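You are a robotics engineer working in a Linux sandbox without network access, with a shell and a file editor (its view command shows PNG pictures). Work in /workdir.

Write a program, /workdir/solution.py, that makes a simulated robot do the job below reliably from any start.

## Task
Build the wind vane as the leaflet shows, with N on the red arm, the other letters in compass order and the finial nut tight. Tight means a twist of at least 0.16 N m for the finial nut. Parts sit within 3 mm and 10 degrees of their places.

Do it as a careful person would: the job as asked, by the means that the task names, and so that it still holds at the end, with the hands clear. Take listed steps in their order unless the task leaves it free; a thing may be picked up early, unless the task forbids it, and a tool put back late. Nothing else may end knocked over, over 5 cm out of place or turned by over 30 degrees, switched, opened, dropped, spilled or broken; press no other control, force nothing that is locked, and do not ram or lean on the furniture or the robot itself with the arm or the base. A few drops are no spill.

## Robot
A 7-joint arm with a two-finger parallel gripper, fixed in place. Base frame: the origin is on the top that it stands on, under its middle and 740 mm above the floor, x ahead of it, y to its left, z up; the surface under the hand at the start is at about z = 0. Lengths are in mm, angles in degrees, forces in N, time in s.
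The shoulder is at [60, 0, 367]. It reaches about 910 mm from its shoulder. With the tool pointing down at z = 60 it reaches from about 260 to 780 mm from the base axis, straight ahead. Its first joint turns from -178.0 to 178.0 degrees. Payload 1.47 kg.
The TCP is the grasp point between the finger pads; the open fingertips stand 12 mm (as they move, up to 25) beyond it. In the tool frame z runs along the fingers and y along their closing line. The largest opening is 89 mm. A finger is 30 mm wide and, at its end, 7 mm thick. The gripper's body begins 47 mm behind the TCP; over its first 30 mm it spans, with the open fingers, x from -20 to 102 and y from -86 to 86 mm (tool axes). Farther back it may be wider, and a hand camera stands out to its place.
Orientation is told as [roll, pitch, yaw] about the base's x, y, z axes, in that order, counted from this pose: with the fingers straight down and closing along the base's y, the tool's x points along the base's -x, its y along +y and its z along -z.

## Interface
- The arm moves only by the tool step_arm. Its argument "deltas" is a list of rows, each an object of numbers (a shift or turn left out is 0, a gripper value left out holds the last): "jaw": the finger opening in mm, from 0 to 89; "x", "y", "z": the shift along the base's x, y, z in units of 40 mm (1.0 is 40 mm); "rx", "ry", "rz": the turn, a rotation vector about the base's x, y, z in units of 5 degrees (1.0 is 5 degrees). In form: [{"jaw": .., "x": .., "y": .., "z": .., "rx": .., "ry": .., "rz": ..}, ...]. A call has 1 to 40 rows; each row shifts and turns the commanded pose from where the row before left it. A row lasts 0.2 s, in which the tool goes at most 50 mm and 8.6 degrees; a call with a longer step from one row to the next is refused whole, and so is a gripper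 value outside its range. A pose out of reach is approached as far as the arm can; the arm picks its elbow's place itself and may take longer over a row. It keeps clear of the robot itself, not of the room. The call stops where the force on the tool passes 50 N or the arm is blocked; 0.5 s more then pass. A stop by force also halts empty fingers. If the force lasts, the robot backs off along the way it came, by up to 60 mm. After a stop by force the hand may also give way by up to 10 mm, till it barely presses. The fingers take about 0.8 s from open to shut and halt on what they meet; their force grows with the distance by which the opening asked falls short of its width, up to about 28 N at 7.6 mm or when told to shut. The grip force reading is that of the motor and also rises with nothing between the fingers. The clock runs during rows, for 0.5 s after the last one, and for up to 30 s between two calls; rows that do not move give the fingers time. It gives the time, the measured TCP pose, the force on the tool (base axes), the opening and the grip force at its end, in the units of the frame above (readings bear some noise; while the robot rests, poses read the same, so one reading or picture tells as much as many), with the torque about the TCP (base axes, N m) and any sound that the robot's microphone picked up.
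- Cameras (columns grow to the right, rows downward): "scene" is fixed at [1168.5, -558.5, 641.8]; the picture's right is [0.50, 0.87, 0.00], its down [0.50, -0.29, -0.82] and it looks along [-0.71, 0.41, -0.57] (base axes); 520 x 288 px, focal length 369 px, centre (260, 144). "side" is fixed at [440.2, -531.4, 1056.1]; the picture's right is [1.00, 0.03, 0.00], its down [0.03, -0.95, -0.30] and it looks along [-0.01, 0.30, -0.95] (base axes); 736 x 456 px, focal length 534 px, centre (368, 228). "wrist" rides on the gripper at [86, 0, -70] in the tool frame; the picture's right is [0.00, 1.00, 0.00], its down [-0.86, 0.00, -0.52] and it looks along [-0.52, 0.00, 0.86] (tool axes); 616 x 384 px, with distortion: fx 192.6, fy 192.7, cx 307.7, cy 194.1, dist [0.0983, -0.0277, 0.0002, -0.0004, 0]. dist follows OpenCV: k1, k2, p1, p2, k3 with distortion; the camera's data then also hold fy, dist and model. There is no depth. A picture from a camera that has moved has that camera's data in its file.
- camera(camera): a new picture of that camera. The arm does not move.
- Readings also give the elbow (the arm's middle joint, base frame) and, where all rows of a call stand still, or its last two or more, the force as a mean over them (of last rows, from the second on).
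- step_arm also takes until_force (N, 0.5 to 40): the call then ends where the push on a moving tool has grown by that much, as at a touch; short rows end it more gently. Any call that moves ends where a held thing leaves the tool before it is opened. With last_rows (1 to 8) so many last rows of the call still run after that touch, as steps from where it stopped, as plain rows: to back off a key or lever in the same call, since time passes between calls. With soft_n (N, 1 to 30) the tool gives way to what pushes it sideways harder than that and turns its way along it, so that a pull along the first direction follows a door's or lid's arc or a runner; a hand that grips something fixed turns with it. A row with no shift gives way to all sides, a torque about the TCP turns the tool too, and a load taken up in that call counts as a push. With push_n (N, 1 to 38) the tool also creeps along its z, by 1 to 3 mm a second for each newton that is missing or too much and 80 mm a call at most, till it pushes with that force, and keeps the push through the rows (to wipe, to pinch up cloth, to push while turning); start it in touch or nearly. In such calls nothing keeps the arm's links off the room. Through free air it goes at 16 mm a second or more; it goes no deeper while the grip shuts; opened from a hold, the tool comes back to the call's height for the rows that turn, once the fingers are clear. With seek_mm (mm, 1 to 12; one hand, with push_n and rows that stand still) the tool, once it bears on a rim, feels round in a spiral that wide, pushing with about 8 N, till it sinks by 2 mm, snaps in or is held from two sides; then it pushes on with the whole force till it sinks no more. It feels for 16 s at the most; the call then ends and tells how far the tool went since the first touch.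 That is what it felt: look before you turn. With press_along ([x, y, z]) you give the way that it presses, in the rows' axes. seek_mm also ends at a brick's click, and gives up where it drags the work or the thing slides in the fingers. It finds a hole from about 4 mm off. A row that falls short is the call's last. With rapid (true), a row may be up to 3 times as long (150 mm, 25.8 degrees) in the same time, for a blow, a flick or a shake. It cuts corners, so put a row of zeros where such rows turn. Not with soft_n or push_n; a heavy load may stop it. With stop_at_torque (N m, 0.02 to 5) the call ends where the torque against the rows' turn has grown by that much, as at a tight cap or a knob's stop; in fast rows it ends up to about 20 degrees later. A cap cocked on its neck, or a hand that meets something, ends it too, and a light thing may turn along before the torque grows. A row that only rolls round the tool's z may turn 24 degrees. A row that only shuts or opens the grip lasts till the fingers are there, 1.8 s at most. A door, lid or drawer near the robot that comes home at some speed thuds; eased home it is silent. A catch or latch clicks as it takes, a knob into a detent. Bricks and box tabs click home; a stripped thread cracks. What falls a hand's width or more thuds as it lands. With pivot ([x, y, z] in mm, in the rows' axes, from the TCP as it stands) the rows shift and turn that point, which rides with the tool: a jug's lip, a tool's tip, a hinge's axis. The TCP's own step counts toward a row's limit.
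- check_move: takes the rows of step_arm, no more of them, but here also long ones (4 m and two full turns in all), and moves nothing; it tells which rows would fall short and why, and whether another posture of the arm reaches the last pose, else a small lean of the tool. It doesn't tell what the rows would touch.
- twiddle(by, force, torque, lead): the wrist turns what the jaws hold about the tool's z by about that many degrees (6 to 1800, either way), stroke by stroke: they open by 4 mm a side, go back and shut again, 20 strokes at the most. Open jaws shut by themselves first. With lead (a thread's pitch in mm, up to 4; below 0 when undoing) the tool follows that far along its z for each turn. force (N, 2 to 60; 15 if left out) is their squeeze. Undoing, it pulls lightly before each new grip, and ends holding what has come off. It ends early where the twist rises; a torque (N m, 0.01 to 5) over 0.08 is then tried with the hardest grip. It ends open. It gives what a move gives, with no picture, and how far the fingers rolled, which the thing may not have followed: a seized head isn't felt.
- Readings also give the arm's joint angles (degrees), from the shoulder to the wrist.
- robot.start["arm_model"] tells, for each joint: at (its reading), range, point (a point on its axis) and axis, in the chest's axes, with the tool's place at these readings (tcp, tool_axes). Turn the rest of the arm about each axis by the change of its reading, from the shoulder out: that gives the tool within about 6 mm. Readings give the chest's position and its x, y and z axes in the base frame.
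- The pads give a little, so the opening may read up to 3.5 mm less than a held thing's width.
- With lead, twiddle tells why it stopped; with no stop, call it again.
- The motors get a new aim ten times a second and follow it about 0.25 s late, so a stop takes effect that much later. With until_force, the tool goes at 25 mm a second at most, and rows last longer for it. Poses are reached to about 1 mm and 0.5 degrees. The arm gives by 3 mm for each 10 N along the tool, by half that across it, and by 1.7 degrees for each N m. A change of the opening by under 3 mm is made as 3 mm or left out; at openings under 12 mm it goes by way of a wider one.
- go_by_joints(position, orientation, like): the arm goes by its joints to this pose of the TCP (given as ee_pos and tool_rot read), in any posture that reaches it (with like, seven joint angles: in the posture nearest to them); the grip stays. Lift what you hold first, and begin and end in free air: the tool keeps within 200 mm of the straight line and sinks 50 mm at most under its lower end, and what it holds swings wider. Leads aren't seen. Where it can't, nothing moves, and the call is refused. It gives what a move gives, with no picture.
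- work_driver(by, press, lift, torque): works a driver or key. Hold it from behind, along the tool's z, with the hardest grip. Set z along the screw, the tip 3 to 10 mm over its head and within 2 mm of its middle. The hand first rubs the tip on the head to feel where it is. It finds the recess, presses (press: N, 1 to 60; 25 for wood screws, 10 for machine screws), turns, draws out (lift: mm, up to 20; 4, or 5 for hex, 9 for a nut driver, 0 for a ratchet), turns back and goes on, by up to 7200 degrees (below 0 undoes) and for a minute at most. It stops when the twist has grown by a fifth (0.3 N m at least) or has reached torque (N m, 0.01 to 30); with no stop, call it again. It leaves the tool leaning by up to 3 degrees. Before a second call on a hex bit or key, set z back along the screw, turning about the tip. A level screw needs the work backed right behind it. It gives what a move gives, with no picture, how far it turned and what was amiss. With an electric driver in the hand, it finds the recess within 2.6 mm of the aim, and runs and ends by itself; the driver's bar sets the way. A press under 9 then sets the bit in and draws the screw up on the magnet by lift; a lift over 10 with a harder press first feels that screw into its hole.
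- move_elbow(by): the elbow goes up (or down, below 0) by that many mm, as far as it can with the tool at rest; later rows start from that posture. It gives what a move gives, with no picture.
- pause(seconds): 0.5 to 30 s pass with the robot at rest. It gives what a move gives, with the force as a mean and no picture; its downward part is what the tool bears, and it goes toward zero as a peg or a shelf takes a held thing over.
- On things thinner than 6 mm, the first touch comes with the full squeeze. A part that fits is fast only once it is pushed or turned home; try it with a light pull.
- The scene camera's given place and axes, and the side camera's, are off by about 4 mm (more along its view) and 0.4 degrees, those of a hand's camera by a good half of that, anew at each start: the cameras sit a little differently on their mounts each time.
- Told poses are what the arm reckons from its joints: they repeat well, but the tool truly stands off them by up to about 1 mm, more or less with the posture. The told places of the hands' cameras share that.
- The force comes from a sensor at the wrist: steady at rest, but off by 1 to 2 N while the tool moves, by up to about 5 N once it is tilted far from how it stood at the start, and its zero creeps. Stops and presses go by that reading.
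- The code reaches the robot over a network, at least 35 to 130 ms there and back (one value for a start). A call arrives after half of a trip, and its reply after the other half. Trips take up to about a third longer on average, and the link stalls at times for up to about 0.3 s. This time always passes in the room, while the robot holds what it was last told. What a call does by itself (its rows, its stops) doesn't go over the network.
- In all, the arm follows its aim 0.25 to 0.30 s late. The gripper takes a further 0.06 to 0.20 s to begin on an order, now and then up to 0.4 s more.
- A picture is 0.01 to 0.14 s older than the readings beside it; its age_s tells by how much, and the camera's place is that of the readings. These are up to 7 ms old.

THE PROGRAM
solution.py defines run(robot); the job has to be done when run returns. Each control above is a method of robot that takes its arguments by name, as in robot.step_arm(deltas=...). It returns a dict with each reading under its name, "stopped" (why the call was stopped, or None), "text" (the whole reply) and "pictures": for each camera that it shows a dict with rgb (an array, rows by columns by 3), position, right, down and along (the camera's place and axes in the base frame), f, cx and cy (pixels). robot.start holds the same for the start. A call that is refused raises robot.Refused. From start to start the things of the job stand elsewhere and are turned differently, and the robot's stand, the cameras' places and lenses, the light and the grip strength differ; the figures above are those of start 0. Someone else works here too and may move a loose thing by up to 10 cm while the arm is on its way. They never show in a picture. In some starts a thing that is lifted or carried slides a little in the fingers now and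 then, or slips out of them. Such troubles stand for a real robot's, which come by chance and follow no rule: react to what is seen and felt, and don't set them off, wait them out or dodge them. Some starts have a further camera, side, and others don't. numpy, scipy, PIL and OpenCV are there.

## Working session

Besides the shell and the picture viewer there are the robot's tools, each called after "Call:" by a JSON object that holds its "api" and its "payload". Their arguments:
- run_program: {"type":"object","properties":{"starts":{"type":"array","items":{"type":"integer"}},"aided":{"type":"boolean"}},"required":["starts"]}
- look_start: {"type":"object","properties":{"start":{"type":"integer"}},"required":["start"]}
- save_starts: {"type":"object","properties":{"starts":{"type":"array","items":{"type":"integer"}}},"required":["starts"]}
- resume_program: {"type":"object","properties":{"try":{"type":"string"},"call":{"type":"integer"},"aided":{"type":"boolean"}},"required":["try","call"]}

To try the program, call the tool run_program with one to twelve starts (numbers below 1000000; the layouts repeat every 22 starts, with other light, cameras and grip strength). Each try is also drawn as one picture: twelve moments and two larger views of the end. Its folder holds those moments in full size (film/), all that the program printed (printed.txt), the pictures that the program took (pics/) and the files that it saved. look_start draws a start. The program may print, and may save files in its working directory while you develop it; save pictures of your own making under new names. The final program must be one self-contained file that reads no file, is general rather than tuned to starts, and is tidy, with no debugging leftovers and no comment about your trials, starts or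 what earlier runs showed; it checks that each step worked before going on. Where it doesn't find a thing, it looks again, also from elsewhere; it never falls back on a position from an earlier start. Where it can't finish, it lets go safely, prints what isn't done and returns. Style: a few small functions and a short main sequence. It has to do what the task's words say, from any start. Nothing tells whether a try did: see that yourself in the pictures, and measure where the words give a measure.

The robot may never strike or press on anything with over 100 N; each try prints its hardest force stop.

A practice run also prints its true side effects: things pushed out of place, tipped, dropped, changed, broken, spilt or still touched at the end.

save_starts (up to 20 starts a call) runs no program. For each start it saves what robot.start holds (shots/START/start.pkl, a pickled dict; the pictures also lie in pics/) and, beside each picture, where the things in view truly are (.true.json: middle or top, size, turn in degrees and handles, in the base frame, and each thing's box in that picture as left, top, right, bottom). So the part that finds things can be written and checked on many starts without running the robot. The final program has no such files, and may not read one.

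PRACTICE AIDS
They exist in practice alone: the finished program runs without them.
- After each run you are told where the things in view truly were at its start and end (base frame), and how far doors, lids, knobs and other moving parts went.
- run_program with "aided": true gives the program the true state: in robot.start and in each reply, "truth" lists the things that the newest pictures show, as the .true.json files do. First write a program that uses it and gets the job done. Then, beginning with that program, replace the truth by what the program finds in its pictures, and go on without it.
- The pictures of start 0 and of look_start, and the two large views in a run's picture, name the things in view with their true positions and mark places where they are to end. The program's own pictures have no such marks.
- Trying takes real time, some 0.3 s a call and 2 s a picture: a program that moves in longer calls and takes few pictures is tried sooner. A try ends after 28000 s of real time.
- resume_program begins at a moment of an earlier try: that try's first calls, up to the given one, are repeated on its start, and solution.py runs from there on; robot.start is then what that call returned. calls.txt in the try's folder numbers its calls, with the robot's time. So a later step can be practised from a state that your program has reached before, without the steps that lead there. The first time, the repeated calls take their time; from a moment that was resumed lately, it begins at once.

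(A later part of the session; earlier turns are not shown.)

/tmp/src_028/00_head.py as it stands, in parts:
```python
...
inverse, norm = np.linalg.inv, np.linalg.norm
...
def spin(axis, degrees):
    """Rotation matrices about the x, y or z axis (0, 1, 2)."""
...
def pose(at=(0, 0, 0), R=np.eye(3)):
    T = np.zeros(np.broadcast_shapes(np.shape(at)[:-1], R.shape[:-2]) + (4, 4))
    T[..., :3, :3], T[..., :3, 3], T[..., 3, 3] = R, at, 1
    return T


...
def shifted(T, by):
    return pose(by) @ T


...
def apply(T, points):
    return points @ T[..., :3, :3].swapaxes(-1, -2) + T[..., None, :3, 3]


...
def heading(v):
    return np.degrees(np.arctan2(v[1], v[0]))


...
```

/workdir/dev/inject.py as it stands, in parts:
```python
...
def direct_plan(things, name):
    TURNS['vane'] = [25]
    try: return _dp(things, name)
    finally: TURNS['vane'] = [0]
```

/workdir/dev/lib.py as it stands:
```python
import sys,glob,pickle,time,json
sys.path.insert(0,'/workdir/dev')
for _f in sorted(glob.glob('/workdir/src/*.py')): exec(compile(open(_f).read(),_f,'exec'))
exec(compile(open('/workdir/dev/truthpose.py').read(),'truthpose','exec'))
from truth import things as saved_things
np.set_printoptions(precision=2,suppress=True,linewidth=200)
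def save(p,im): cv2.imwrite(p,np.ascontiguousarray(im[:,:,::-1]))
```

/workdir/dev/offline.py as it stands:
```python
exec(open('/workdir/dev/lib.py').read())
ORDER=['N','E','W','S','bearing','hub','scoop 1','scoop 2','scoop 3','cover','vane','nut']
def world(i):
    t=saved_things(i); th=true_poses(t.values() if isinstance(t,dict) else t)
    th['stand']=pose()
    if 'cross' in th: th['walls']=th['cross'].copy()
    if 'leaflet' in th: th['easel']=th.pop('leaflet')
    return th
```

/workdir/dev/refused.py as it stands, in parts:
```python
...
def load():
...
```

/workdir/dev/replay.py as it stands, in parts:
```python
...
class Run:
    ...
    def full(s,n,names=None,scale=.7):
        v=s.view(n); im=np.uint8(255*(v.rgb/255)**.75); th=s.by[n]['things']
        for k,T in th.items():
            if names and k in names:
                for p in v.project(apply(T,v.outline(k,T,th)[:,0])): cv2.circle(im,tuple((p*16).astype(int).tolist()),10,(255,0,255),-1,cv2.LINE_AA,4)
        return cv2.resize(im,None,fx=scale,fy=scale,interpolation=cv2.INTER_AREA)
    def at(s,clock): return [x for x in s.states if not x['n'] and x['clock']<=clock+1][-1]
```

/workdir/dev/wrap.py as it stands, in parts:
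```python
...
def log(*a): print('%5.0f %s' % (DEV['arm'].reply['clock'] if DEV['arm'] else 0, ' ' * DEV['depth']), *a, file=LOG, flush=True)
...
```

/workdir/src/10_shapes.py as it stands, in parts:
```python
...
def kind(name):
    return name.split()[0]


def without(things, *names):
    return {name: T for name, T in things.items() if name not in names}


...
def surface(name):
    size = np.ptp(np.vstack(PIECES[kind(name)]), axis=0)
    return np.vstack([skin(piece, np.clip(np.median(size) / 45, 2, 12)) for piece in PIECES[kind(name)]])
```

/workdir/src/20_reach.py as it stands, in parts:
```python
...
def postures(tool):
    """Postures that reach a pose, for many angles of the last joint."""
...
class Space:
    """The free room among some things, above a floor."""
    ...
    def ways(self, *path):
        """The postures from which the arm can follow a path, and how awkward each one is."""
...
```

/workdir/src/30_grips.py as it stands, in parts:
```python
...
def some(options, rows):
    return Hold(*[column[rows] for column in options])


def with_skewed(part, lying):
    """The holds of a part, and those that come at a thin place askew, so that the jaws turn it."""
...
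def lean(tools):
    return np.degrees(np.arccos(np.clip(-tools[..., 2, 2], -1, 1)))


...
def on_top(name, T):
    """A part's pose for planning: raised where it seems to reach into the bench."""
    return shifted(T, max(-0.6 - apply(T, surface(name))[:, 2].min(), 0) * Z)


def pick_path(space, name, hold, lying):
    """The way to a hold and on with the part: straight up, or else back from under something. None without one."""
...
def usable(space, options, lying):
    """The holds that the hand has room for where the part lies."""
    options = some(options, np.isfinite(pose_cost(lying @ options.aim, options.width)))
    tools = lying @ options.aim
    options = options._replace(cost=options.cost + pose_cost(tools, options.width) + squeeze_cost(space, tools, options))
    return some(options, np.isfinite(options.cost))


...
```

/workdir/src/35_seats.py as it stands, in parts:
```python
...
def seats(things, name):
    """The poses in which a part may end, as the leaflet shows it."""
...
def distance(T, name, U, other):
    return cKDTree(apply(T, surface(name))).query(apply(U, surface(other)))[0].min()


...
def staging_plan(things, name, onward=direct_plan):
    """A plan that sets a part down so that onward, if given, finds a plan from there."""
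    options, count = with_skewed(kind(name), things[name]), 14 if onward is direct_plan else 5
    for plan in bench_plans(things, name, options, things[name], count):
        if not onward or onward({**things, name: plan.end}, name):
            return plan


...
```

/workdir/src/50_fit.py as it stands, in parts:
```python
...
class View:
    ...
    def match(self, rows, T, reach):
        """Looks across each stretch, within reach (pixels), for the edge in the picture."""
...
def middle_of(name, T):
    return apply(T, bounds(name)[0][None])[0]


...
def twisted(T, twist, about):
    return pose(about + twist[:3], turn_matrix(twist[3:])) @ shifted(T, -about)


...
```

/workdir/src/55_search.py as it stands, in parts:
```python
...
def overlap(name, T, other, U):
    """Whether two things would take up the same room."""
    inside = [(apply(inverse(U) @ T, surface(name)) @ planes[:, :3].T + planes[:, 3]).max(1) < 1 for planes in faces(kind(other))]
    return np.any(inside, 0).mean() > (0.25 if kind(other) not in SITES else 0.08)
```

```bash
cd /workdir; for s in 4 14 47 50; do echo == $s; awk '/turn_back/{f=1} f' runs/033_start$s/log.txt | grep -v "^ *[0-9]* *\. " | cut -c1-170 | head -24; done
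```

```text
== 4
 2057  turn_back hub
 2087   -> look views[144, 145] 1s
 2087   fit cross [144, 145] share 0.53 moved [0.1 0.3 0.6] [-0. -0.  0.] err[0.9 0.5 0.1][ 0.  0. -0.]
 2087   spin hub [-0.1  0.   8.8] err[0.7 0.6 0.6][ 0. -0.] yaw on cross 129
 2087   spin vane [-0.2 -0.1 -0.2] err[ 0.  -1.2 -0.3][-1.  0.  0.] yaw on cross 25
 2087  turn_back vane
 2118   -> look views[146, 147] 1s
 2118   fit cross [146, 147] share 0.56 moved [0.1 0.2 0.1] [-0. -0. -0.] err[1.  0.7 0.2][ 0.  0. -0.]
 2118   spin hub [ 0.1 -0.  -0.6] err[0.5 0.9 0.5][ 0. -1.] yaw on cross 128
 2118   spin vane [0.5 0.1 2.4] err[-0.4 -0.5  0.2][-0.  1. -0.] yaw on cross 3
 2118  turn_back hub
 2156   -> look views[148, 149] 1s
 2156   fit cross [148, 149] share 0.52 moved [-0.6 -0.9 -0.3] [ 0.   0.1 -0.1] err[ 0.4 -0.1 -0.1][ 0.  0. -0.]
 2156   spin hub [ 0.1  0.2 10.1] err[0.5 0.  0.1][0. 1.] yaw on cross 130
 2156   spin vane [-0.1 -0.2  0.1] err[-0.2 -0.7 -0.1][-0.  0. -0.] yaw on cross 3
 2181  -> look views[150, 151, 152, 153] 2s
 2181  END cpu 267
== 14
 1569  turn_back hub
 1598   -> look views[114, 115] 1s
 1598   fit cross [114, 115] share 0.47 moved [ 0.1 -0.  -0. ] [ 0.   0.  -0.1] err[ 0.9 -0.2 -0.2][-0. -0. -0.]
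 1598   spin hub [ 0.   0.  -9.4] err[ 1.5 -0.2  0.2][ 0. -1.] yaw on cross 111
 1598   spin vane [ 0.1 -0.   0.5] err[ 0.5 -0.5  0.6][-0.  0.  0.] yaw on cross 25
 1598  turn_back vane
 1626   -> look views[116, 117] 1s
 1626   fit cross [116, 117] share 0.49 moved [-0.1  0.   0.1] [-0.  0. -0.] err[ 0.8 -0.2 -0.2][-0. -0. -0.]
 1626   spin hub [ 0.  -0.1  0.9] err[ 1.  -0.1  0.2][ 0. -0.] yaw on cross 112
 1626   spin vane [0.  0.1 3.7] err[-0.9 -0.1 -0.1][-0.  0. -0.] yaw on cross 4
 1626  turn_back hub
 1654   -> look views[118, 119] 1s
 1654   fit cross [118, 119] share 0.43 moved [-1.1  0.3  0.6] [ 0. -0. -0.] err[-0.3  0.2  0.4][-0. -0. -0.]
 1654   spin hub [ 0.1  0.  -7.4] err[0.2 0.  0.9][0. 0.] yaw on cross 112
 1654   spin vane [-0.1 -0.   0.4] err[-1.8  0.1  0.1][-0.  0. -0.] yaw on cross 4
 1680  -> look views[120, 121, 122, 123] 2s
 1680  END cpu 198
== 47
 1546  turn_back vane
 1574   -> look views[114, 115] 1s
 1574   fit cross [114, 115] share 0.53 moved [-0.4  0.2  0.2] [-0.  0.  0.] err[-0.3  0.2  0.3][-0.  0. -0.]
 1574   spin hub [0.1 0.1 0.4] err[-1.1  0.3  0.6][ 0. -0.] yaw on cross -1
 1574   spin vane [ 0.4 -0.3  2.6] err[-2.1 -0.1  0.3][ 0.  1. -0.] yaw on cross 3
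 1594  -> look views[116, 117, 118, 119] 2s
 1594  END cpu 209
== 50
 1667  turn_back hub
 1704   -> look views[111, 112] 2s
 1704   fit cross [111, 112] share 0.51 moved [ 0.5 -0.4 -0.2] [0.  0.1 0. ] err[0.3 0.3 0.5][0. 0. 0.]
 1704   spin hub [-0.1  0.1 -6.9] err[-0.   0.3  1. ][0. 1.] yaw on cross -7
 1704   spin vane [-0.2 -0.   0.2] err[ 2.1 -0.2  0.8][-0. -1. -0.] yaw on cross 26
 1704  turn_back vane
 1740   -> look views[113, 114] 1s
 1740   fit cross [113, 114] share 0.53 moved [-0.1 -0.  -0.2] [-0.  -0.  -0.1] err[0.2 0.3 0.3][0. 0. 0.]
 1740   spin hub [ 0.  -0.1 -0.4] err[0.2 0.1 0.4][0. 1.] yaw on cross -7
 1740   spin vane [-0.1  0.3  3.8] err[ 1.8 -1.   0.5][-0. -0. -0.] yaw on cross 4
 1740  turn_back hub
 1775   -> look views[115, 116] 2s
 1775   fit cross [115, 116] share 0.48 moved [ 0.3  0.2 -0.4] [-0.  -0.   0.1] err[ 0.5  0.5 -0.2][0. 0. 0.]
 1775   spin hub [ 0.   0.  -7.9] err[0.3 0.2 0.3][0. 0.] yaw on cross -8
 1775   spin vane [ 0.2 -0.3  0.1] err[ 1.7 -0.6  0.4][-0. -1.  0.] yaw on cross 4
 1798  -> look views[117, 118, 119, 120] 2s
 1798  END cpu 235
```

```bash
cd /workdir && grep -n "advance\|!!" runs/033_start4/log.txt | cut -c1-140 | head -60; cat dev/brief.sh dev/see.sh
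```

```text
25:   78  advance N
60:  183  advance E
96:  262  advance W
132:  336  advance S
167:  408  advance bearing
296:  629  advance hub
350:  747  advance scoop 1
360:  772   !! grip it is not where it was
361:  772  !! advance it is not where it was
362:  772  advance scoop 1
366:  788   !! inspect it is not where it was
367:  788  !! advance it is not where it was
368:  788  advance scoop 1
390:  825  !! advance the hand cannot get at it
391:  825  advance scoop 1
403:  846  !! advance the hand cannot get at it
404:  846  advance scoop 1
416:  854  !! advance the hand cannot get at it
417:  854  advance scoop 1
429:  862  !! advance the hand cannot get at it
430:  862  advance scoop 1
442:  870  !! advance the hand cannot get at it
443:  870  advance scoop 1
455:  890  !! advance the hand cannot get at it
456:  890  advance scoop 1
485:  959  advance scoop 1
562: 1100  advance scoop 2
590: 1161  advance scoop 2
718: 1377   !! slide_on it does not go on
742: 1418  !! advance it does not go on
743: 1418  advance scoop 2
780: 1509  advance scoop 3
818: 1597  advance cover
868: 1695  advance vane
917: 1794  advance nut
#!/bin/bash
# usage: brief.sh run from to : the gist of a log
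W=${W:-190} /workdir/dev/see.sh $1 $2 $3 | grep -vE "fit cross|-> look|^ *[0-9]* *(lower|press|release|carry|-> lower|confirm|slide_on|set_down|fit_bearing|screw_on_nut|inspect|grip) " | uniq -f1
#!/bin/bash
# usage: see.sh run [from-time to-time]  : log without nudges
awk -v a=${2:-0} -v b=${3:-99999} '$1>=a && $1<=b' /workdir/runs/$1/log.txt | grep -v '^ *[0-9]* *\. ' | grep -v -e 'direct_plan None' -e '  direct_plan [A-Za-z]' | cut -c1-${W:-210}
```

```bash
cd /workdir && cat > dev/skew.py <<'EOF'
import pickle,sys,numpy as np
for r in sys.argv[1:]:
    S=pickle.load(open(f'/workdir/runs/{r}/states.pkl','rb')); last=None; out=[]
    for s in S:
        t=s.get('truth') or []
        hub=[x for x in t if x['name']=='cup hub' and x['centre'][2]>65 and x['centre'][2]<75]
        if not hub: continue
        h=hub[0]; sk=[]
        for x in t:
            if x['name']=='wind scoop' and 80<x['centre'][2]<89 and np.hypot(*np.subtract(x['centre'],h['centre'])[:2])<55:
                d=(x['yaw']-h['yaw']-30)%360; k=int(round(d/120))%3; sk.append((k,round((d+60)%120-60,1)))
        cur=(round(h['yaw']),sorted(sk))
        if cur!=last: out.append('%d:%d%s'%(s['clock'],cur[0],''.join(' %d/%.0f'%k for k in cur[1])))
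        last=cur
    print(r,' | '.join(out))
EOF
python dev/skew.py 033_start4 033_start14 033_start47 033_start50 032_start24 032_start2 032_start16 032_start5 032_start12 032_start23
```

```text
033_start4 739:-14 | 1095:-10 2/0 | 1255:-8 2/0 | 1315:-7 2/0 | 1387:-5 2/0 | 1500:-6 0/0 2/0 | 1589:-6 0/0 1/0 2/0 | 2049:-6 0/1 1/1 2/1 | 2082:-6 0/1 1/-7 2/0 | 2110:-6 0/1 1/-5 2/0 | 2143:-6 0/0 1/-8 2/0
033_start14 818:60 | 908:57 1/0 | 990:57 1/0 2/0 | 1068:51 0/0 1/0 2/0 | 1208:51 0/1 1/0 2/0 | 1311:51 0/0 1/0 2/0 | 1563:51 0/0 1/1 2/1 | 1594:52 0/0 1/0 2/7 | 1621:52 0/0 1/0 2/5 | 1649:52 0/6 1/0 2/5
033_start47 718:-180 | 802:-178 0/0 | 938:-177 0/0 1/0 | 1018:179 0/0 1/0 2/0
033_start50 839:-47 | 921:-49 1/0 | 1010:-50 0/0 1/0 | 1171:-53 0/0 1/0 2/0 | 1693:-53 0/0 1/0 2/6 | 1732:-53 0/0 1/0 2/5 | 1765:-53 0/0 1/0 2/6
032_start24 854:-106 | 1089:-108 2/0 | 1184:-110 0/0 2/0 | 1291:-117 0/0 1/0 2/0
032_start2 812:141 | 966:137 0/0 | 1103:165 0/0 | 1239:168 0/0 | 1338:165 0/0 1/0 | 1430:164 0/0 1/0 2/0
032_start16 789:-75 | 975:-69 0/0 | 1191:-67 0/0 2/0 | 1334:-72 0/0 1/0 2/0
032_start5 745:120 | 843:119 1/0 | 934:114 1/0 2/0 | 1078:114 0/0 1/0 2/0 | 1551:113 0/1 1/0 2/1
032_start12 754:60 | 842:61 2/0 | 936:60 1/0 2/0 | 1021:56 0/0 1/0 2/0
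032_start23 741:60 | 911:56 | 970:46 | 1035:29 | 1156:36 2/-7 | 1258:31 1/0 2/0 | 1412:30 0/0 1/0 2/0 | 1896:29 0/1 1/0 2/1
```

```bash
cd /workdir && W=200 dev/brief.sh 033_start4 747 1100 | head -70
```

```text
  747     spin hub [-0.1  0.1  1. ] err[ 0.6 -0.  -0.2][ 0. -0.] yaw on cross 121
  747     fit hub [60, 61] share 0.51 moved [ 0.1 -0.   0. ] [-0.6  1.6 -0.2] err[ 0.7 -0.  -0.2][ 2. -0.]
  747  advance scoop 1
  764    -> search scoop 0.86 err[-0.2  0.9 -1.2][ 3. -0. -0.] scoop 0.65 err[1.7 0.5 1.1][-11. -22.   1.] scoop 0.55 err[-5.5  3.9 -2.9][38. 44. -6.] 1s
  764    fit scoop 2 [62, 63, 64] share 0.56 moved [ 0.5  0.2 -0.2] [-1.6 -0.6  0.5] err[ 0.2  0.6 -1.5][-1. -2. -0.]
  764    fit scoop 3 [62, 63, 64] share 0.51 moved [ 0.8 -0.  -0.1] [ 0.3  1.2 -1.1] err[-0.1 -0.4 -0.3][-0.  1.  1.]
  764   -> direct_plan Plan(Hold(w36 c38 skew0) lean 48 at [480.1 275.5  68.1] up [ 0. -0.  1.]) 3s
  772    fit scoop 1 [65] share 0.14 moved [-0.3  0.6  0.4] [-0.3  0.4  0.9] err[ 0.   1.3 -0.3][-2. -5.  1.]
  772   !! grip it is not where it was
  772  !! advance it is not where it was
  772  advance scoop 1
  788    lose scoop 1
  788   !! inspect it is not where it was
  788  !! advance it is not where it was
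  788  advance scoop 1
  788   find_on_cross scoop 1
  803    spin hub [ 0.7 -1.8  0.5] err[ 0.2  0.1 -0.5][0. 0.] yaw on cross 121
  803   -> find_on_cross False 2s
  803   find_again scoop 1
  821    -> search scoop 0.70 err[-0.8  0.4 -1. ][ 1. -2. -1.] scoop 0.70 err[-0.8  0.5 -0.9][ 2. -3. -0.] scoop 0.70 err[-0.9  0.4 -1.1][ 1. -1. -1.] 1s
  821    discovered scoop 1 err[-0.8  0.4 -1. ][ 1. -2. -1.] |
  821   -> find_again True 3s
  825    -> search scoop 0.82 err[-1.5  1.3 -2.9][ 2. -2. -0.] scoop 0.79 err[-2.   1.4 -3.8][ 1.  3. -1.] scoop 0.62 err[-3.6  3.9 -4.8][  3. -11.  -1.] 0s
  825   staging_plan scoop 1
  825   -> staging_plan None 2s
  825   staging_plan scoop 1
  825   -> staging_plan None 2s
  825   staging_plan scoop 1 None
  825   -> staging_plan None 2s
  825  !! advance the hand cannot get at it
  825  advance scoop 1
  846    -> search scoop 0.78 err[-0.3  0.3 -0.8][ 0. -2.  1.] scoop 0.74 err[-0.8  0.2 -1.6][-2.  3. -0.] scoop 0.59 err[-0.3  1.1  2.1][  9. -15.   3.] 0s
  846   staging_plan scoop 1
  846   -> staging_plan None 1s
  846   staging_plan scoop 1
  846   -> staging_plan None 1s
  846   staging_plan scoop 1 None
  846   -> staging_plan None 2s
  846  !! advance the hand cannot get at it
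  846  advance scoop 1
  854    -> search scoop 0.57 err[-2.3  1.1 -2.8][-8. 15. -4.] scoop 0.57 err[0.4 1.3 2.8][ -2. -18.   3.] scoop 0.55 err[ 2.7 -1.3 13.2][ 12. -58.  14.] 0s
  854   staging_plan scoop 1
  854   -> staging_plan None 2s
  854   staging_plan scoop 1
  854   -> staging_plan None 2s
  854   staging_plan scoop 1 None
  854   -> staging_plan None 2s
  854  !! advance the hand cannot get at it
  854  advance scoop 1
  862    -> search scoop 0.82 err[-1.   1.  -2.1][ 1. -2.  1.] scoop 0.79 err[-1.2  0.9 -2.5][-1.  3.  0.] scoop 0.62 err[0.5 4.  8.5][ 14. -68.  15.] 0s
  862   staging_plan scoop 1
  862   -> staging_plan None 2s
  862   staging_plan scoop 1
  862   -> staging_plan None 2s
  862   staging_plan scoop 1 None
  862   -> staging_plan None 2s
  862  !! advance the hand cannot get at it
  862  advance scoop 1
  870    -> search scoop 0.85 err[-1.3  1.3 -2.4][ 1. -2.  1.] scoop 0.84 err[-1.6  1.6 -3. ][ 1. -2.  0.] scoop 0.65 err[0.6 0.8 2.7][  0. -18.   4.] 0s
  870   staging_plan scoop 1
  870   -> staging_plan None 2s
  870   staging_plan scoop 1
  870   -> staging_plan None 2s
  870   staging_plan scoop 1 None
  870   -> staging_plan None 2s
  870  !! advance the hand cannot get at it
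  870  advance scoop 1
  890    -> search scoop 0.80 err[-0.5  0.3 -0.8][ 1. -3.  1.] scoop 0.72 err[-1.   0.  -1.9][-1.  6. -1.] scoop 0.56 err[1.  2.3 4.8][ 17. -53.  10.] 1s
  890   staging_plan scoop 1
  890   -> staging_plan None 2s
```

```bash
cd /workdir && W=220 dev/see.sh 033_start4 788 1100 | grep -v "search\|fit cross" | sed -n '1,22p;62,110p' | cut -c1-190; cat > /tmp/a.py <<'EOF'
exec(open('/workdir/dev/replay.py').read())
R=Run('033_start4')
for c in (747,825,846,890):
    s=R.at(c); print(c,{k:np.round(v[:3,3]).tolist() for k,v in s['things'].items() if k not in s['seated']})
ns=[x['n'] for x in R.states if x['n'] and 760<x['clock']<830]; print(ns)
ims=[R.full(n,['scoop 1','scoop 2','scoop 3','board'],.55) for n in (64,65,ns[-3],ns[-1])]
save('/tmp/a.png',np.vstack([np.hstack(ims[:2]),np.hstack(ims[2:])]))
EOF
python /tmp/a.py
```

```text
  788    -> look views[66, 67, 68] 1s
  788    lose scoop 1
  788   !! inspect it is not where it was
  788  !! advance it is not where it was
  788  advance scoop 1
  788   find_on_cross scoop 1
  803    -> look views[69, 70] 1s
  803    spin hub [ 0.7 -1.8  0.5] err[ 0.2  0.1 -0.5][0. 0.] yaw on cross 121
  803   -> find_on_cross False 2s
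  803   find_again scoop 1
  821    -> look views[71, 72, 73] 1s
  821    discovered scoop 1 err[-0.8  0.4 -1. ][ 1. -2. -1.] |
  821   -> find_again True 3s
  821   inspect scoop 1
  825    -> look views[74] 1s
  825   staging_plan scoop 1
  825   -> staging_plan None 2s
  825   staging_plan scoop 1
  825   -> staging_plan None 2s
  825   staging_plan scoop 1 None
  825   -> staging_plan None 2s
  825  !! advance the hand cannot get at it
  870  !! advance the hand cannot get at it
  870  advance scoop 1
  870   inspect scoop 1
  890    -> look views[80, 81] 1s
  890   staging_plan scoop 1
  890   -> staging_plan None 2s
  890   staging_plan scoop 1
  890   -> staging_plan None 2s
  890   staging_plan scoop 1 None
  890   -> staging_plan None 1s
  890  !! advance the hand cannot get at it
  890  advance scoop 1
  890   inspect scoop 1
  908    -> look views[82, 83] 1s
  908   staging_plan scoop 1
  908   -> staging_plan None 1s
  908   staging_plan scoop 1
  908   -> staging_plan None 2s
  908   staging_plan scoop 1 None
  908   -> staging_plan Plan(Hold(w36 c56 skew0) lean 60 at [510.1 453.5  12.1] up [ 0. -1.  0.]) 1s
  908   grip scoop 1 Hold(w36 c56 skew0)
  924    fit scoop 1 [84] share 0.50 moved [-0.   0.6 -0.4] [-0.   0.6  1. ] err[-0.5  0.4 -1.4][ 1. -2.  1.]
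  928    shut 36.0 F [-0.6  0.  -0.5] lean 58
  932   set_down scoop 1 Plan(Hold(w36 c56 skew0) lean 60 at [510.1 453.5  12.1] up [ 0. -1.  0.])
  932    carry scoop 1 Plan(Hold(w36 c56 skew0) lean 60 at [510.1 453.5  12.1] up [ 0. -1.  0.]) 0
  943    INHAND scoop 1 85 lean 60 camup 0.9 nominal err[ 0.   0.5 -0.7][  -1. -180.    0.] used err[-0.2  0.5 -0.9][  -2. -179.   -2.] w 36.0
  945    lower 10
  955    -> lower True 0s
  955    release scoop 1 Hold(w36 c56 skew0)
  959  advance scoop 1
  959   inspect scoop 1
  974    -> look views[86, 87, 88] 2s
  974   -> direct_plan Plan(Hold(w36 c30 skew0) lean 60 at [479.9 275.6  67.5] up [-0. -0.  1.]) 1s
  974   grip scoop 1 Hold(w36 c30 skew0)
  983    fit scoop 1 [89] share 0.63 moved [ 1.1  0.2 -1.2] [2.  0.2 0.5] err[ 1.5  0.  -1.4][-1.  1.  0.]
  988    shut 36.0 F [0.3 0.7 2. ] lean 29
  991   slide_on scoop 1 Plan(Hold(w36 c30 skew0) lean 60 at [479.9 275.6  67.5] up [-0. -0.  1.])
  991    carry scoop 1 Plan(Hold(w36 c30 skew0) lean 60 at [479.9 275.6  67.5] up [-0. -0.  1.]) 11.5
  999    INHAND scoop 1 90 lean 60 camup 0.9 nominal err[ 2.   0.6 -1.6][ 0. -0.  0.] used err[ 1.8  0.9 -1.8][-1. -2.  1.] w 35.6
  999    fit hub [90] share 0.55 moved [0.2 0.  0.1] [-0.  -0.   1.6] err[-0.6 -0.1  0.6][0. 2.]
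 1003    lower 6
 1025    -> lower False 0s
 1026    lower 6
 1040    -> lower False 0s
 1042    lower 6
 1056    -> lower False 0s
 1060    carry scoop 1 Plan(Hold(w36 c30 skew0) lean 60 at [479.7 275.3  68.6] up [-0. -0.  1.]) 11.5
 1061    INHAND scoop 1 91 lean 60 camup 0.9 nominal err[ 2.   0.4 -2.3][0. 0. 0.] used err[ 1.8  0.8 -2.5][-1. -3.  1.] w 35.6
 1061    fit hub [91] share 0.53 moved [0.2 0.2 0.1] [-0.  -0.   3.9] err[-0.5  0.3  0.8][0. 6.]
747 {'stand': [0.0, 0.0, 0.0], 'cross': [485.0, 293.0, 0.0], 'walls': [486.0, 291.0, -0.0], 'easel': [755.0, 61.0, -1.0], 'board': [256.0, 135.0, -1.0], 'rest': [306.0, 389.0, -0.0], 'nut': [283.0, 263.0, 0.0], 'scoop 1': [219.0, 80.0, 8.0], 'scoop 2': [326.0, -5.0, 8.0], 'scoop 3': [336.0, 99.0, 12.0], 'vane': [295.0, 355.0, 12.0], 'cover': [452.0, 28.0, 0.0]}
825 {'stand': [0.0, 0.0, 0.0], 'cross': [484.0, 293.0, 0.0], 'walls': [486.0, 291.0, -0.0], 'easel': [755.0, 61.0, -1.0], 'board': [256.0, 135.0, -1.0], 'rest': [306.0, 389.0, -0.0], 'nut': [283.0, 263.0, 0.0], 'scoop 2': [326.0, -5.0, 9.0], 'scoop 3': [337.0, 99.0, 11.0], 'vane': [295.0, 355.0, 12.0], 'cover': [452.0, 28.0, 0.0], 'scoop 1': [112.0, 119.0, 8.0]}
846 {'stand': [0.0, 0.0, 0.0], 'cross': [484.0, 293.0, 0.0], 'walls': [486.0, 291.0, -0.0], 'easel': [755.0, 61.0, -1.0], 'board': [256.0, 135.0, -1.0], 'rest': [306.0, 389.0, -0.0], 'nut': [283.0, 263.0, 0.0], 'scoop 2': [326.0, -5.0, 9.0], 'scoop 3': [337.0, 99.0, 11.0], 'vane': [295.0, 355.0, 12.0], 'cover': [452.0, 28.0, 0.0], 'scoop 1': [112.0, 120.0, 8.0]}
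890 {'stand': [0.0, 0.0, 0.0], 'cross': [484.0, 293.0, 0.0], 'walls': [486.0, 291.0, -0.0], 'easel': [755.0, 61.0, -1.0], 'board': [256.0, 135.0, -1.0], 'rest': [306.0, 389.0, -0.0], 'nut': [283.0, 263.0, 0.0], 'scoop 2': [326.0, -5.0, 9.0], 'scoop 3': [337.0, 99.0, 11.0], 'vane': [295.0, 355.0, 12.0], 'cover': [452.0, 28.0, 0.0], 'scoop 1': [112.0, 120.0, 8.0]}
[64, 65, 66, 67, 68, 69, 70, 71, 72, 73, 74]
```

View /tmp/a.png

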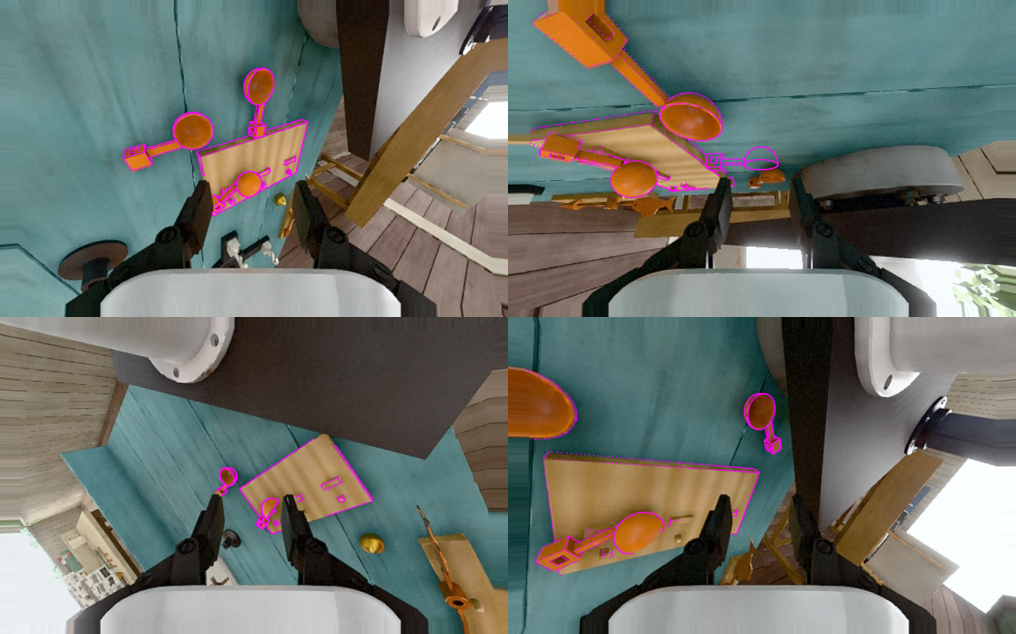

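View /workdir/start0/pics/000_side.png

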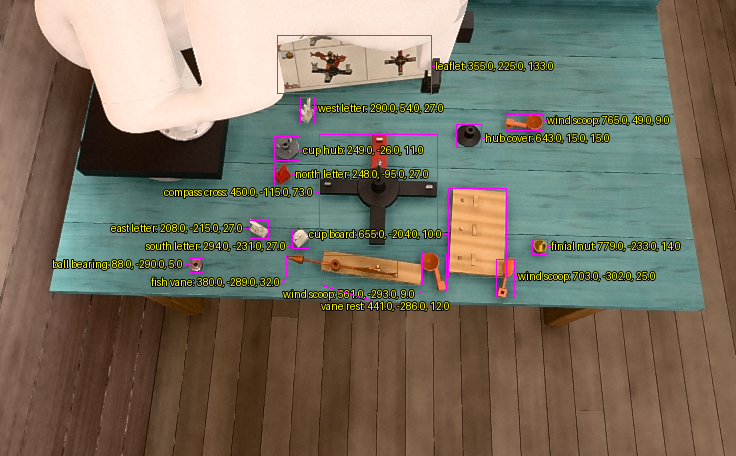

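```bash
cd /workdir && cat dev/layouts.py
cat > /tmp/b.py <<'EOF'
exec(open('/workdir/dev/replay.py').read())
import time
R=Run('033_start4')
for c in (846,870,908):
    s=R.at(c); th=s['things']; name='scoop 1'
    space=Space(without(th,name)); lying=on_top(name,th[name])
    allo=with_skewed('scoop',th[name]); o=usable(space,allo,lying)
    tools=lying@o.aim
    n1=np.array([len(postures(T)) for T in tools]); n2=np.array([len(space.ways(T)[0]) for T in tools])
    ok=np.array([pick_path(space,name,some(o,i),lying) is not None if n2[i] else False for i in range(len(tools))])
    print(c,len(allo.cost),'usable',len(tools),'postures',(n1>0).sum(),'ways',(n2>0).sum(),'pickable',ok.sum(),'leans',np.percentile(lean(tools),[0,50,100]))
    for i in np.flatnonzero(n2)[:8]: print('  ',o.width[i],round(lean(tools[i])),tools[i][:3,2].round(2),tools[i][:3,0].round(2),n2[i],ok[i])
EOF
OMP_NUM_THREADS=1 python /tmp/b.py
```

```text
exec(open('/workdir/dev/offline.py').read())
for i in range(int(sys.argv[1]),22,2):
    th=world(i); out=[]; t=time.time()
    if 'cross' not in th: print(i,'no cross'); continue
    for name in ORDER:
        if name not in th: out.append(name+':absent'); continue
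        p=direct_plan(th,name)
        if p is None:
            t1=time.time(); p=staging_plan(th,name)
            out.append(f'{name}:'+(f'STAGE(w{p.hold.width:.0f} c{p.hold.cost:.0f} lean{lean(th[name]@p.hold.aim):.0f} skew{gap(p.hold.aim,p.hold.tool)[1]:.0f} up{p.place[2,:3].round(1)}' if p else 'NONE(')+f' r{norm(th[name][:2,3]):.0f} {time.time()-t1:.0f}s)')
        elif p.hold.cost>75: out.append(f'{name}:(w{p.hold.width:.0f} c{p.hold.cost:.0f} lean{lean(th[name]@p.hold.aim):.0f}/{lean(p.place@p.hold.aim):.0f})')
        s=seats(th,name); th[name]=s[np.argmin(gap(s,p.place)[0])] if p else s[0]
    print(i,f'{time.time()-t:.0f}s',*out,flush=True)
846 8936 usable 44 postures 43 ways 43 pickable 4 leans [27.42 56.82 57.97]
   35.6 48 [-0.74 -0.07 -0.67] [-0.67  0.01  0.74] 45 True
   35.6 48 [-0.74 -0.07 -0.67] [-0.67  0.01  0.74] 45 True
   35.6 48 [-0.74 -0.07 -0.67] [-0.67  0.01  0.74] 45 False
   35.6 48 [-0.74 -0.07 -0.67] [-0.67  0.01  0.74] 45 False
   35.6 58 [-0.84 -0.07 -0.53] [-0.53  0.02  0.85] 43 False
   35.6 48 [-0.74 -0.07 -0.67] [-0.67  0.01  0.74] 45 False
   35.6 58 [-0.84 -0.07 -0.53] [-0.53  0.02  0.85] 43 False
   35.6 48 [-0.74 -0.07 -0.67] [-0.67  0.01  0.74] 45 False
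870 8936 usable 43 postures 42 ways 42 pickable 3 leans [28.06 57.29 67.27]
   35.6 48 [-0.74 -0.07 -0.67] [-0.67  0.02  0.74] 45 True
   35.6 48 [-0.74 -0.07 -0.67] [-0.67  0.02  0.74] 45 True
   35.6 48 [-0.74 -0.07 -0.67] [-0.67  0.02  0.74] 45 False
   35.6 48 [-0.74 -0.07 -0.67] [-0.67  0.02  0.74] 45 False
   35.6 58 [-0.85 -0.06 -0.53] [-0.53  0.03  0.85] 43 False
   35.6 48 [-0.74 -0.07 -0.67] [-0.67  0.02  0.74] 45 False
   35.6 58 [-0.85 -0.06 -0.53] [-0.53  0.03  0.85] 43 False
   35.6 48 [-0.74 -0.07 -0.67] [-0.67  0.02  0.74] 45 False
908 8936 usable 45 postures 43 ways 43 pickable 3 leans [28.04 57.27 67.25]
   35.6 48 [-0.74 -0.07 -0.67] [-0.67  0.02  0.74] 45 False
   35.6 48 [-0.74 -0.07 -0.67] [-0.67  0.02  0.74] 45 True
   35.6 58 [-0.85 -0.06 -0.53] [-0.53  0.03  0.85] 43 True
   35.6 48 [-0.74 -0.07 -0.67] [-0.67  0.02  0.74] 45 False
   35.6 48 [-0.74 -0.07 -0.67] [-0.67  0.02  0.74] 45 False
   35.6 58 [-0.85 -0.06 -0.53] [-0.53  0.03  0.85] 43 False
   35.6 48 [-0.74 -0.07 -0.67] [-0.67  0.02  0.74] 45 False
   35.6 58 [-0.85 -0.06 -0.53] [-0.53  0.03  0.85] 44 False
```

```bash
cd /workdir && cat > dev/moved.py <<'EOF'
# offline: parts displaced to awkward places; usage: moved.py 0|1 [make]
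exec(open('/workdir/dev/offline.py').read())
import os
half=int(sys.argv[1]); f='/workdir/dev/moved.pkl'
if not os.path.exists(f):
    rng=np.random.default_rng(5); cases=[]; total=0
    for i in range(22):
        th=world(i)
        if 'cross' not in th: continue
        for name in ORDER:
            if name not in th: continue
            for _ in range(3):
                a=rng.uniform(0,360); m=middle_of(name,th[name]); d=rng.uniform(60,100)*spin(2,a)@X
                T=twisted(th[name],np.r_[d,0,0,rng.uniform(-40,40)],m); T=shifted(T,-apply(T,surface(name))[:,2].min()*Z)
                if kind(name)=='scoop': T=pose((*T[:2,3],7.6),spin(2,heading(T[:3,0]))@spin(0,-90))
                c=apply(inverse(th['cross']),middle_of(name,T)[None])[0]
                if not(-620<c[0]<620 and -215<c[1]<440): continue
                if min(distance(T,name,U,o) for o,U in th.items() if o!=name)<6 or any(overlap(name,T,o,U) for o,U in th.items() if o!=name): continue
                total+=1; r=norm(middle_of(name,T)[:2])
                if r<230 or r>850 or distance(T,name,th['easel'],'easel')<50 if 'easel' in th else False: cases.append((i,name,{**th,name:T}))
            th=dict(th); th[name]=seats(th,name)[0]
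    pickle.dump(cases,open(f,'wb')); print(total,len(cases)); sys.exit()
cases=pickle.load(open(f,'rb')); only=[int(x) for x in sys.argv[2:]]
for k,(i,name,th) in enumerate(cases):
    if (k not in only) if only else k%2!=half: continue
    t=time.time(); how='NONE'
    if direct_plan(th,name): how='direct'
    else:
        for onward,w in ((direct_plan,'stage'),(staging_plan,'stage2'),(None,'stage3')):
            if staging_plan(th,name,onward): how=w; break
    m=middle_of(name,th[name])
    print(k,i,name,how,m[:2].round(),'r%.0f'%norm(m[:2]),'easel %.0f'%distance(th[name],name,th['easel'],'easel'),'%.0fs'%(time.time()-t),flush=True)
EOF
export OMP_NUM_THREADS=1; python dev/moved.py 0; (timeout 540 python dev/moved.py 0 > /tmp/m0.txt 2>&1 & timeout 540 python dev/moved.py 1 > /tmp/m1.txt 2>&1; wait); cat /tmp/m0.txt /tmp/m1.txt | grep -c . ; cat /tmp/m0.txt /tmp/m1.txt | grep -v "direct\|stage "
```

```text
490 58
58
10 3 hub NONE [ 898. -176.] r915 easel 209 1s
18 4 hub NONE [634. 636.] r898 easel 384 1s
46 13 hub NONE [870. 225.] r898 easel 299 1s
21 7 cover NONE [545. 683.] r874 easel 183 9s
29 8 scoop 3 NONE [640. 656.] r916 easel 230 0s
33 9 hub NONE [ 890. -149.] r902 easel 147 1s
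45 13 E NONE [850. 326.] r910 easel 406 2s
51 13 nut NONE [117.  76.] r140 easel 280 3s
55 20 W NONE [ 937. -161.] r951 easel 273 2s
```

```bash
cd /workdir && cat > dev/inserts.py <<'EOF'
import re,sys,glob
# per insertion: lowers, circles, time
from collections import defaultdict
part=sys.argv[1]
for r in sys.argv[2:]:
    L=open(f'/workdir/runs/{r}/log.txt').read().split('\n'); cur=None; out=[]
    for l in L:
        m=re.match(r'\s*(\d+)\s+(slide_on|screw_on_nut|fit_bearing) (\w+)[ \d]*Plan\(Hold\(w(\d+) c(\d+).*lean (\d+)',l)
        if m: cur=dict(p=m[3],t=int(m[1]),w=m[4],lean=m[6],low=0,circ=0,looks=0,res='?',err='') ; out.append(cur); continue
        if not cur: continue
        if re.match(r'\s*\d+\s+lower',l): cur['low']+=1
        if 'circle' in l: cur['circ']+=1
        if 'INHAND' in l:
            cur['looks']+=1
            if not cur['err']: cur['err']=re.sub(r'\s+',' ',l.split('used')[1].split(']')[0])[4:]+']'
        if '!!' in l: cur['res']='FAIL '+l.split('!!')[1].strip()[:40]; cur=None; continue
        if re.match(r'\s*\d+\s+confirm',l): cur['res']=''
        if re.match(r'\s*\d+\s+(advance|END)',l): cur=None
    print(r[4:],' | '.join(f"w{c['w']} l{c['lean']} {c['low']}/{c['circ']} {c['err'] if c['low']>1 or part!='all' else ''}{c['res']}" if part!='all' else f"{c['p'][:3]} {c['low']}/{c['circ']}{c['res']}" for c in out if c['p']==part or part=='all'))
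EOF
python dev/inserts.py all 033_start{4,14,47,50} 032_start{24,2,16,5,12,23} 031_start11; python dev/inserts.py scoop 033_start{4,14,47,50} 032_start{24,2,16,5,12,23} 031_start11
```

```text
start4 N 1/0 | E 1/0 | W 1/0 | S 1/0 | bea 0/3 | hub 1/2 | sco 4/6 | sco 9/18FAIL slide_on it does not go on | sco 1/0 | sco 1/0 | cov 1/1 | van 1/0 | nut 1/0
start14 N 1/1 | E 1/0 | W 1/0 | S 1/0 | bea 0/3 | hub 1/2 | sco 1/1 | sco 1/1 | sco 1/0 | cov 3/9 | van 1/1 | nut 1/0
start47 N 1/0 | E 1/0 | W 1/1 | S 1/0 | bea 0/3 | hub 1/0 | sco 1/0 | sco 1/0 | sco 1/1 | cov 1/2 | van 1/0 | nut 1/0
start50 N 1/0 | E 1/0 | W 1/0 | S 2/2 | bea 0/3 | hub 1/1 | sco 1/0 | sco 1/0 | sco 1/1 | cov 1/1 | van 1/0 | nut 1/0
start24 N 1/0 | E 1/2 | W 1/2 | S 1/0 | bea 0/3 | hub 1/2 | sco 1/1 | sco 1/0 | sco 1/2 | cov 1/2 | van 1/1 | nut 1/0
start2 N 1/0 | E 1/0 | W 1/1 | S 1/0 | bea 0/3 | hub 1/0 | sco 1/2 | sco 3/6FAIL confirm it does not sit on its seat | sco 1/0 | sco 1/0 | cov 0/0FAIL travel the held thing left the tool; the | cov 1/0 | van 1/0 | nut 1/0
start16 N 1/0 | E 1/0 | W 1/0 | S 1/0 | bea 0/3 | hub 1/0 | sco 1/2 | sco 1/0 | sco 1/0 | cov 2/7 | van 1/0 | nut 1/0
start5 N 1/0 | E 1/0 | W 1/0 | S 1/0 | bea 0/3 | hub 1/3 | sco 1/0 | sco 1/0 | sco 1/0 | cov 1/3 | van 1/0 | nut 1/0
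start12 N 1/0 | E 1/0 | W 1/0 | S 1/0 | bea 0/3 | hub 1/1 | sco 1/0 | sco 1/0 | sco 1/1 | cov 1/2 | van 1/0 | nut 1/0
start23 N 1/0 | E 1/0 | W 1/1 | S 1/0 | bea 0/3 | hub 1/1 | sco 9/18FAIL slide_on it does not go on | sco 1/2 | sco 1/2 | sco 1/0 | cov 1/1 | van 1/2 | nut 1/0
start11 N 1/0 | E 1/0 | W 1/0 | S 1/0 | bea 0/3 | hub 1/2 | sco 0/0FAIL travel the robot refuses every way | sco 0/0FAIL travel the robot refuses every way | sco 0/0FAIL travel the robot refuses every way | sco 0/0FAIL travel the robot refuses every way | sco 0/0FAIL travel the robot refuses every way | sco 0/0FAIL travel the robot refuses every way | sco 0/0FAIL travel the robot refuses every way | sco 0/0FAIL travel the robot refuses every way | sco 1/0 | sco 1/0 | sco 1/0 | cov 1/0 | van 1/1 | nut 1/0
start4 w36 l60 4/6 [ 1.8 0.9 -1.8] | w36 l60 9/18 [-0.4 1.1 -1.3]FAIL slide_on it does not go on | w36 l60 1/0 [-0.8 1.6 -0.4] | w36 l20 1/0 [ 0.4 -1.3 -1.2]
start14 w36 l71 1/1 [ 2.6 -0.9 -0.7] | w36 l60 1/1 [ 1.5 1.9 -3. ] | w36 l30 1/0 [-2.3 0. -1. ]
start47 w36 l68 1/0 [ 0.1 -0.9 -0.9] | w36 l60 1/0 [ 0.6 1.7 -1.2] | w36 l30 1/1 [-2.1 -0.6 -0.3]
start50 w36 l60 1/0 [-1.2 -0.8 -1.1] | w36 l60 1/0 [ 0.3 1.3 -1.7] | w36 l20 1/1 [ 1.1 -0.5 0.1]
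start24 w36 l60 1/1 [-0. -2.4 -0.4] | w36 l1 1/0 [ 0.5 0.4 -0.1] | w36 l30 1/2 [-0.7 -0.9 1.2]
start2 w36 l70 1/2 [ 0.7 -2.2 -1.2] | w36 l40 3/6 [7.2 1. 0.2]FAIL confirm it does not sit on its seat | w36 l60 1/0 [ 1.5 -0.4 -1.6] | w36 l1 1/0 [-0.5 -1.5 0.6]
start16 w36 l59 1/2 [ 1. 1.5 -1.6] | w36 l40 1/0 [ 0.9 -1.2 -0.3] | w36 l41 1/0 [-1.3 0.5 0.3]
start5 w36 l70 1/0 [ 1.6 -0. -0.9] | w36 l40 1/0 [-0.6 1.4 -0.4] | w36 l60 1/0 [-0.8 -1.1 -1.2]
start12 w36 l59 1/0 [ 1.1 0.8 -0.6] | w36 l70 1/0 [ 0.9 -0.9 -1.5] | w36 l30 1/1 [-0.2 -0.1 1.1]
start23 w36 l60 9/18 [ 0.3 1.9 -0.3]FAIL slide_on it does not go on | w36 l60 1/2 [0.9 2. 0.8] | w36 l70 1/2 [ 0.4 -0.4 -2.7] | w36 l50 1/0 [-0.7 0.8 -0.8]
start11 w36 l39 0/0 FAIL travel the robot refuses every way | w36 l59 0/0 FAIL travel the robot refuses every way | w36 l60 0/0 FAIL travel the robot refuses every way | w36 l60 0/0 FAIL travel the robot refuses every way | w36 l60 0/0 FAIL travel the robot refuses every way | w36 l60 0/0 FAIL travel the robot refuses every way | w36 l59 0/0 FAIL travel the robot refuses every way | w36 l49 0/0 FAIL travel the robot refuses every way | w36 l39 1/0 [ 2.4 3. -1. ] | w36 l20 1/0 [-0.4 -0. -3.1] | w36 l30 1/0 [ 0.9 -1.2 -1.4]
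```

```bash
cd /workdir && awk '$1>=1161 && $1<=1260' runs/033_start4/log.txt | cut -c1-170 | head -90
```

```text
 1161  advance scoop 2
 1161   inspect scoop 2
 1173    -> look views[99, 100, 101] 1s
 1173    -> search scoop 0.85 err[-0.   0.8 -1.3][-0. -2. -1.] scoop 0.57 err[-0.4  0.8 -2.7][22.  3.  1.] scoop 0.52 err[ 1.5 -0.9  2.9][-38. -14.   4.] 1s
 1173   direct_plan scoop 2
 1173   -> direct_plan Plan(Hold(w36 c31 skew0) lean 60 at [501.4 299.8  68.1] up [-0.  0.  1.]) 1s
 1173   grip scoop 2 Hold(w36 c31 skew0)
 1178    fit scoop 2 [102] share 0.59 moved [ 0.4  1.8 -0.6] [-1.3  0.6  0.8] err[ 0.4  2.5 -1.9][-1. -2. -0.]
 1184    shut 35.6 F [2.  0.8 2.7] lean 29
 1187   slide_on scoop 2 Plan(Hold(w36 c31 skew0) lean 60 at [501.4 299.8  68.1] up [-0.  0.  1.])
 1187    carry scoop 2 Plan(Hold(w36 c31 skew0) lean 60 at [501.4 299.8  68.1] up [-0.  0.  1.]) 11.5
 1194    INHAND scoop 2 103 lean 60 camup 0.9 nominal err[-1.1  0.5 -1.3][0. 0. 5.] used err[-0.4  1.1 -1.3][-1. -2.  1.] w 35.6
 1194    fit cross [103] share 0.46 moved [ 0.8 -0.2 -0.3] [0.  0.1 0.2] err[1.2 0.8 0.3][0. 0. 0.]
 1194    fit hub [103] share 0.42 moved [-0.2 -0.4  0. ] [-0.   0.   1.3] err[1.1 0.4 0.4][0. 2.]
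 1198    . 0.0 [558.7 298.1 112.6] F [ 0.7  0.4 -1.5] 35.6
 1198    lower 6
 1200     . [ 0.4  0.7 -2.2] [559.1 298.8 110.5] F [ 1.   0.8 -1.5] 35.6
 1201     . [ 0.1  0.3 -0.9] [559.  298.8 109.4] F [ 0.8  0.8 -1.3] 35.6
 1203     . [ 0.2  0.3 -0.9] [558.9 298.8 109.4] F [ 0.7  0.8 -1.4] 35.6
 1204     . [ 0.3  0.3 -0.9] [559.5 298.9 108.3] F [ 0.9  0.7 -1.5] 35.6
 1206     . [ 0.   0.  -0.9] [560.  298.8 107.2] F [ 1.1  0.9 -1.3] 35.6
 1207     . [ 0.1  0.1 -0.9] [560.  298.8 107.2] F [ 0.8  0.8 -1.9] 35.6
 1209     . [ 0.   0.1 -0.9] [559.9 298.8 105.8] F [ 1.1  0.7 -1.3] 35.6
 1210     . [ 0.1  0.  -0.9] [559.9 298.9 105.6] F [ 1.3  0.9 -0.1] 35.6
 1212     . [ 0.1  0.1 -0.9] [560.  298.9 105.4] F [1.2 0.7 1.6] 35.6
 1215     . circle 1.1 [560.3 299.  105.3] F [1.2 0.6 1.8] 35.6
 1219     . circle 1.7 [560.4 299.  105.1] F [ 1.5 -0.1  2.3] 35.6
 1219    -> lower False 0s
 1220    . [0. 0. 4.] [560.1 298.5 108. ] F [ 1.1  0.6 -1.5] 35.6
 1220    lower 6
 1222     . [ 0.1  0.  -0.9] [560.  298.6 107. ] F [ 1.1  0.8 -1.6] 35.6
 1223     . [ 0.1  0.1 -0.9] [560.  298.6 107. ] F [ 1.   0.9 -1.6] 35.6
 1224     . [ 0.   0.1 -0.9] [560.2 298.6 106.1] F [ 0.9  0.7 -1.6] 35.6
 1226     . [ 0.   0.  -0.9] [560.1 298.8 105.2] F [ 1.2  0.8 -0.2] 35.6
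 1227     . [ 0.1  0.1 -0.9] [560.2 298.8 105. ] F [1.4 0.6 1.6] 35.6
 1231     . circle 1.1 [560.4 299.  104.8] F [1.1 0.9 2. ] 35.6
 1234     . circle 1.7 [560.2 298.7 104.8] F [1.1 0.3 2.6] 35.6
 1234    -> lower False 0s
 1236    . [0. 0. 4.] [559.8 299.2 107.9] F [ 1.   0.7 -1.7] 35.6
 1236    lower 6
 1237     . [ 0.   0.  -0.9] [559.9 299.1 108. ] F [ 0.8  0.7 -1.5] 35.6
 1239     . [ 0.   0.  -0.9] [560.  299.2 106.6] F [ 0.9  0.7 -1.7] 35.6
 1240     . [ 0.   0.  -0.9] [560.1 299.1 105.7] F [ 0.7  0.9 -1.5] 35.6
 1242     . [ 0.   0.1 -0.9] [560.2 299.1 105.1] F [ 0.9  0.7 -0.2] 35.6
 1243     . [ 0.   0.  -0.9] [560.3 299.1 104.9] F [1.2 0.7 1.2] 35.6
 1246     . circle 1.1 [560.1 298.7 104.8] F [1.5 0.1 1.9] 35.6
 1250     . circle 1.7 [560.3 298.4 105.2] F [1.2 0.5 0.5] 35.6
 1250    -> lower False 0s
 1251    . [0. 0. 4.] [560.  298.7 108. ] F [ 0.9  1.  -1.7] 35.6
 1254    carry scoop 2 Plan(Hold(w36 c31 skew0) lean 60 at [501.8 300.1  68.3] up [-0.  0.  1.]) 11.5
 1255    INHAND scoop 2 104 lean 60 camup 0.9 nominal err[-1.7  0.4 -1.5][0. 0. 6.] used err[-1.4 -0.1 -1.7][-1. -2.  5.] w 35.6
 1255    fit cross [104] share 0.46 moved [-0.2  0.3  0.1] [ 0.   0.1 -0. ] err[1.  1.  0.4][0. 0. 0.]
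 1255    fit hub [104] share 0.34 moved [-0.1  0.1  0.1] [0.  0.  2.4] err[0.9 1.1 0.5][0. 2.]
 1259    . 0.0 [558.5 299.  112.8] F [ 0.7  0.7 -1.7] 35.6
 1259    lower 6
```

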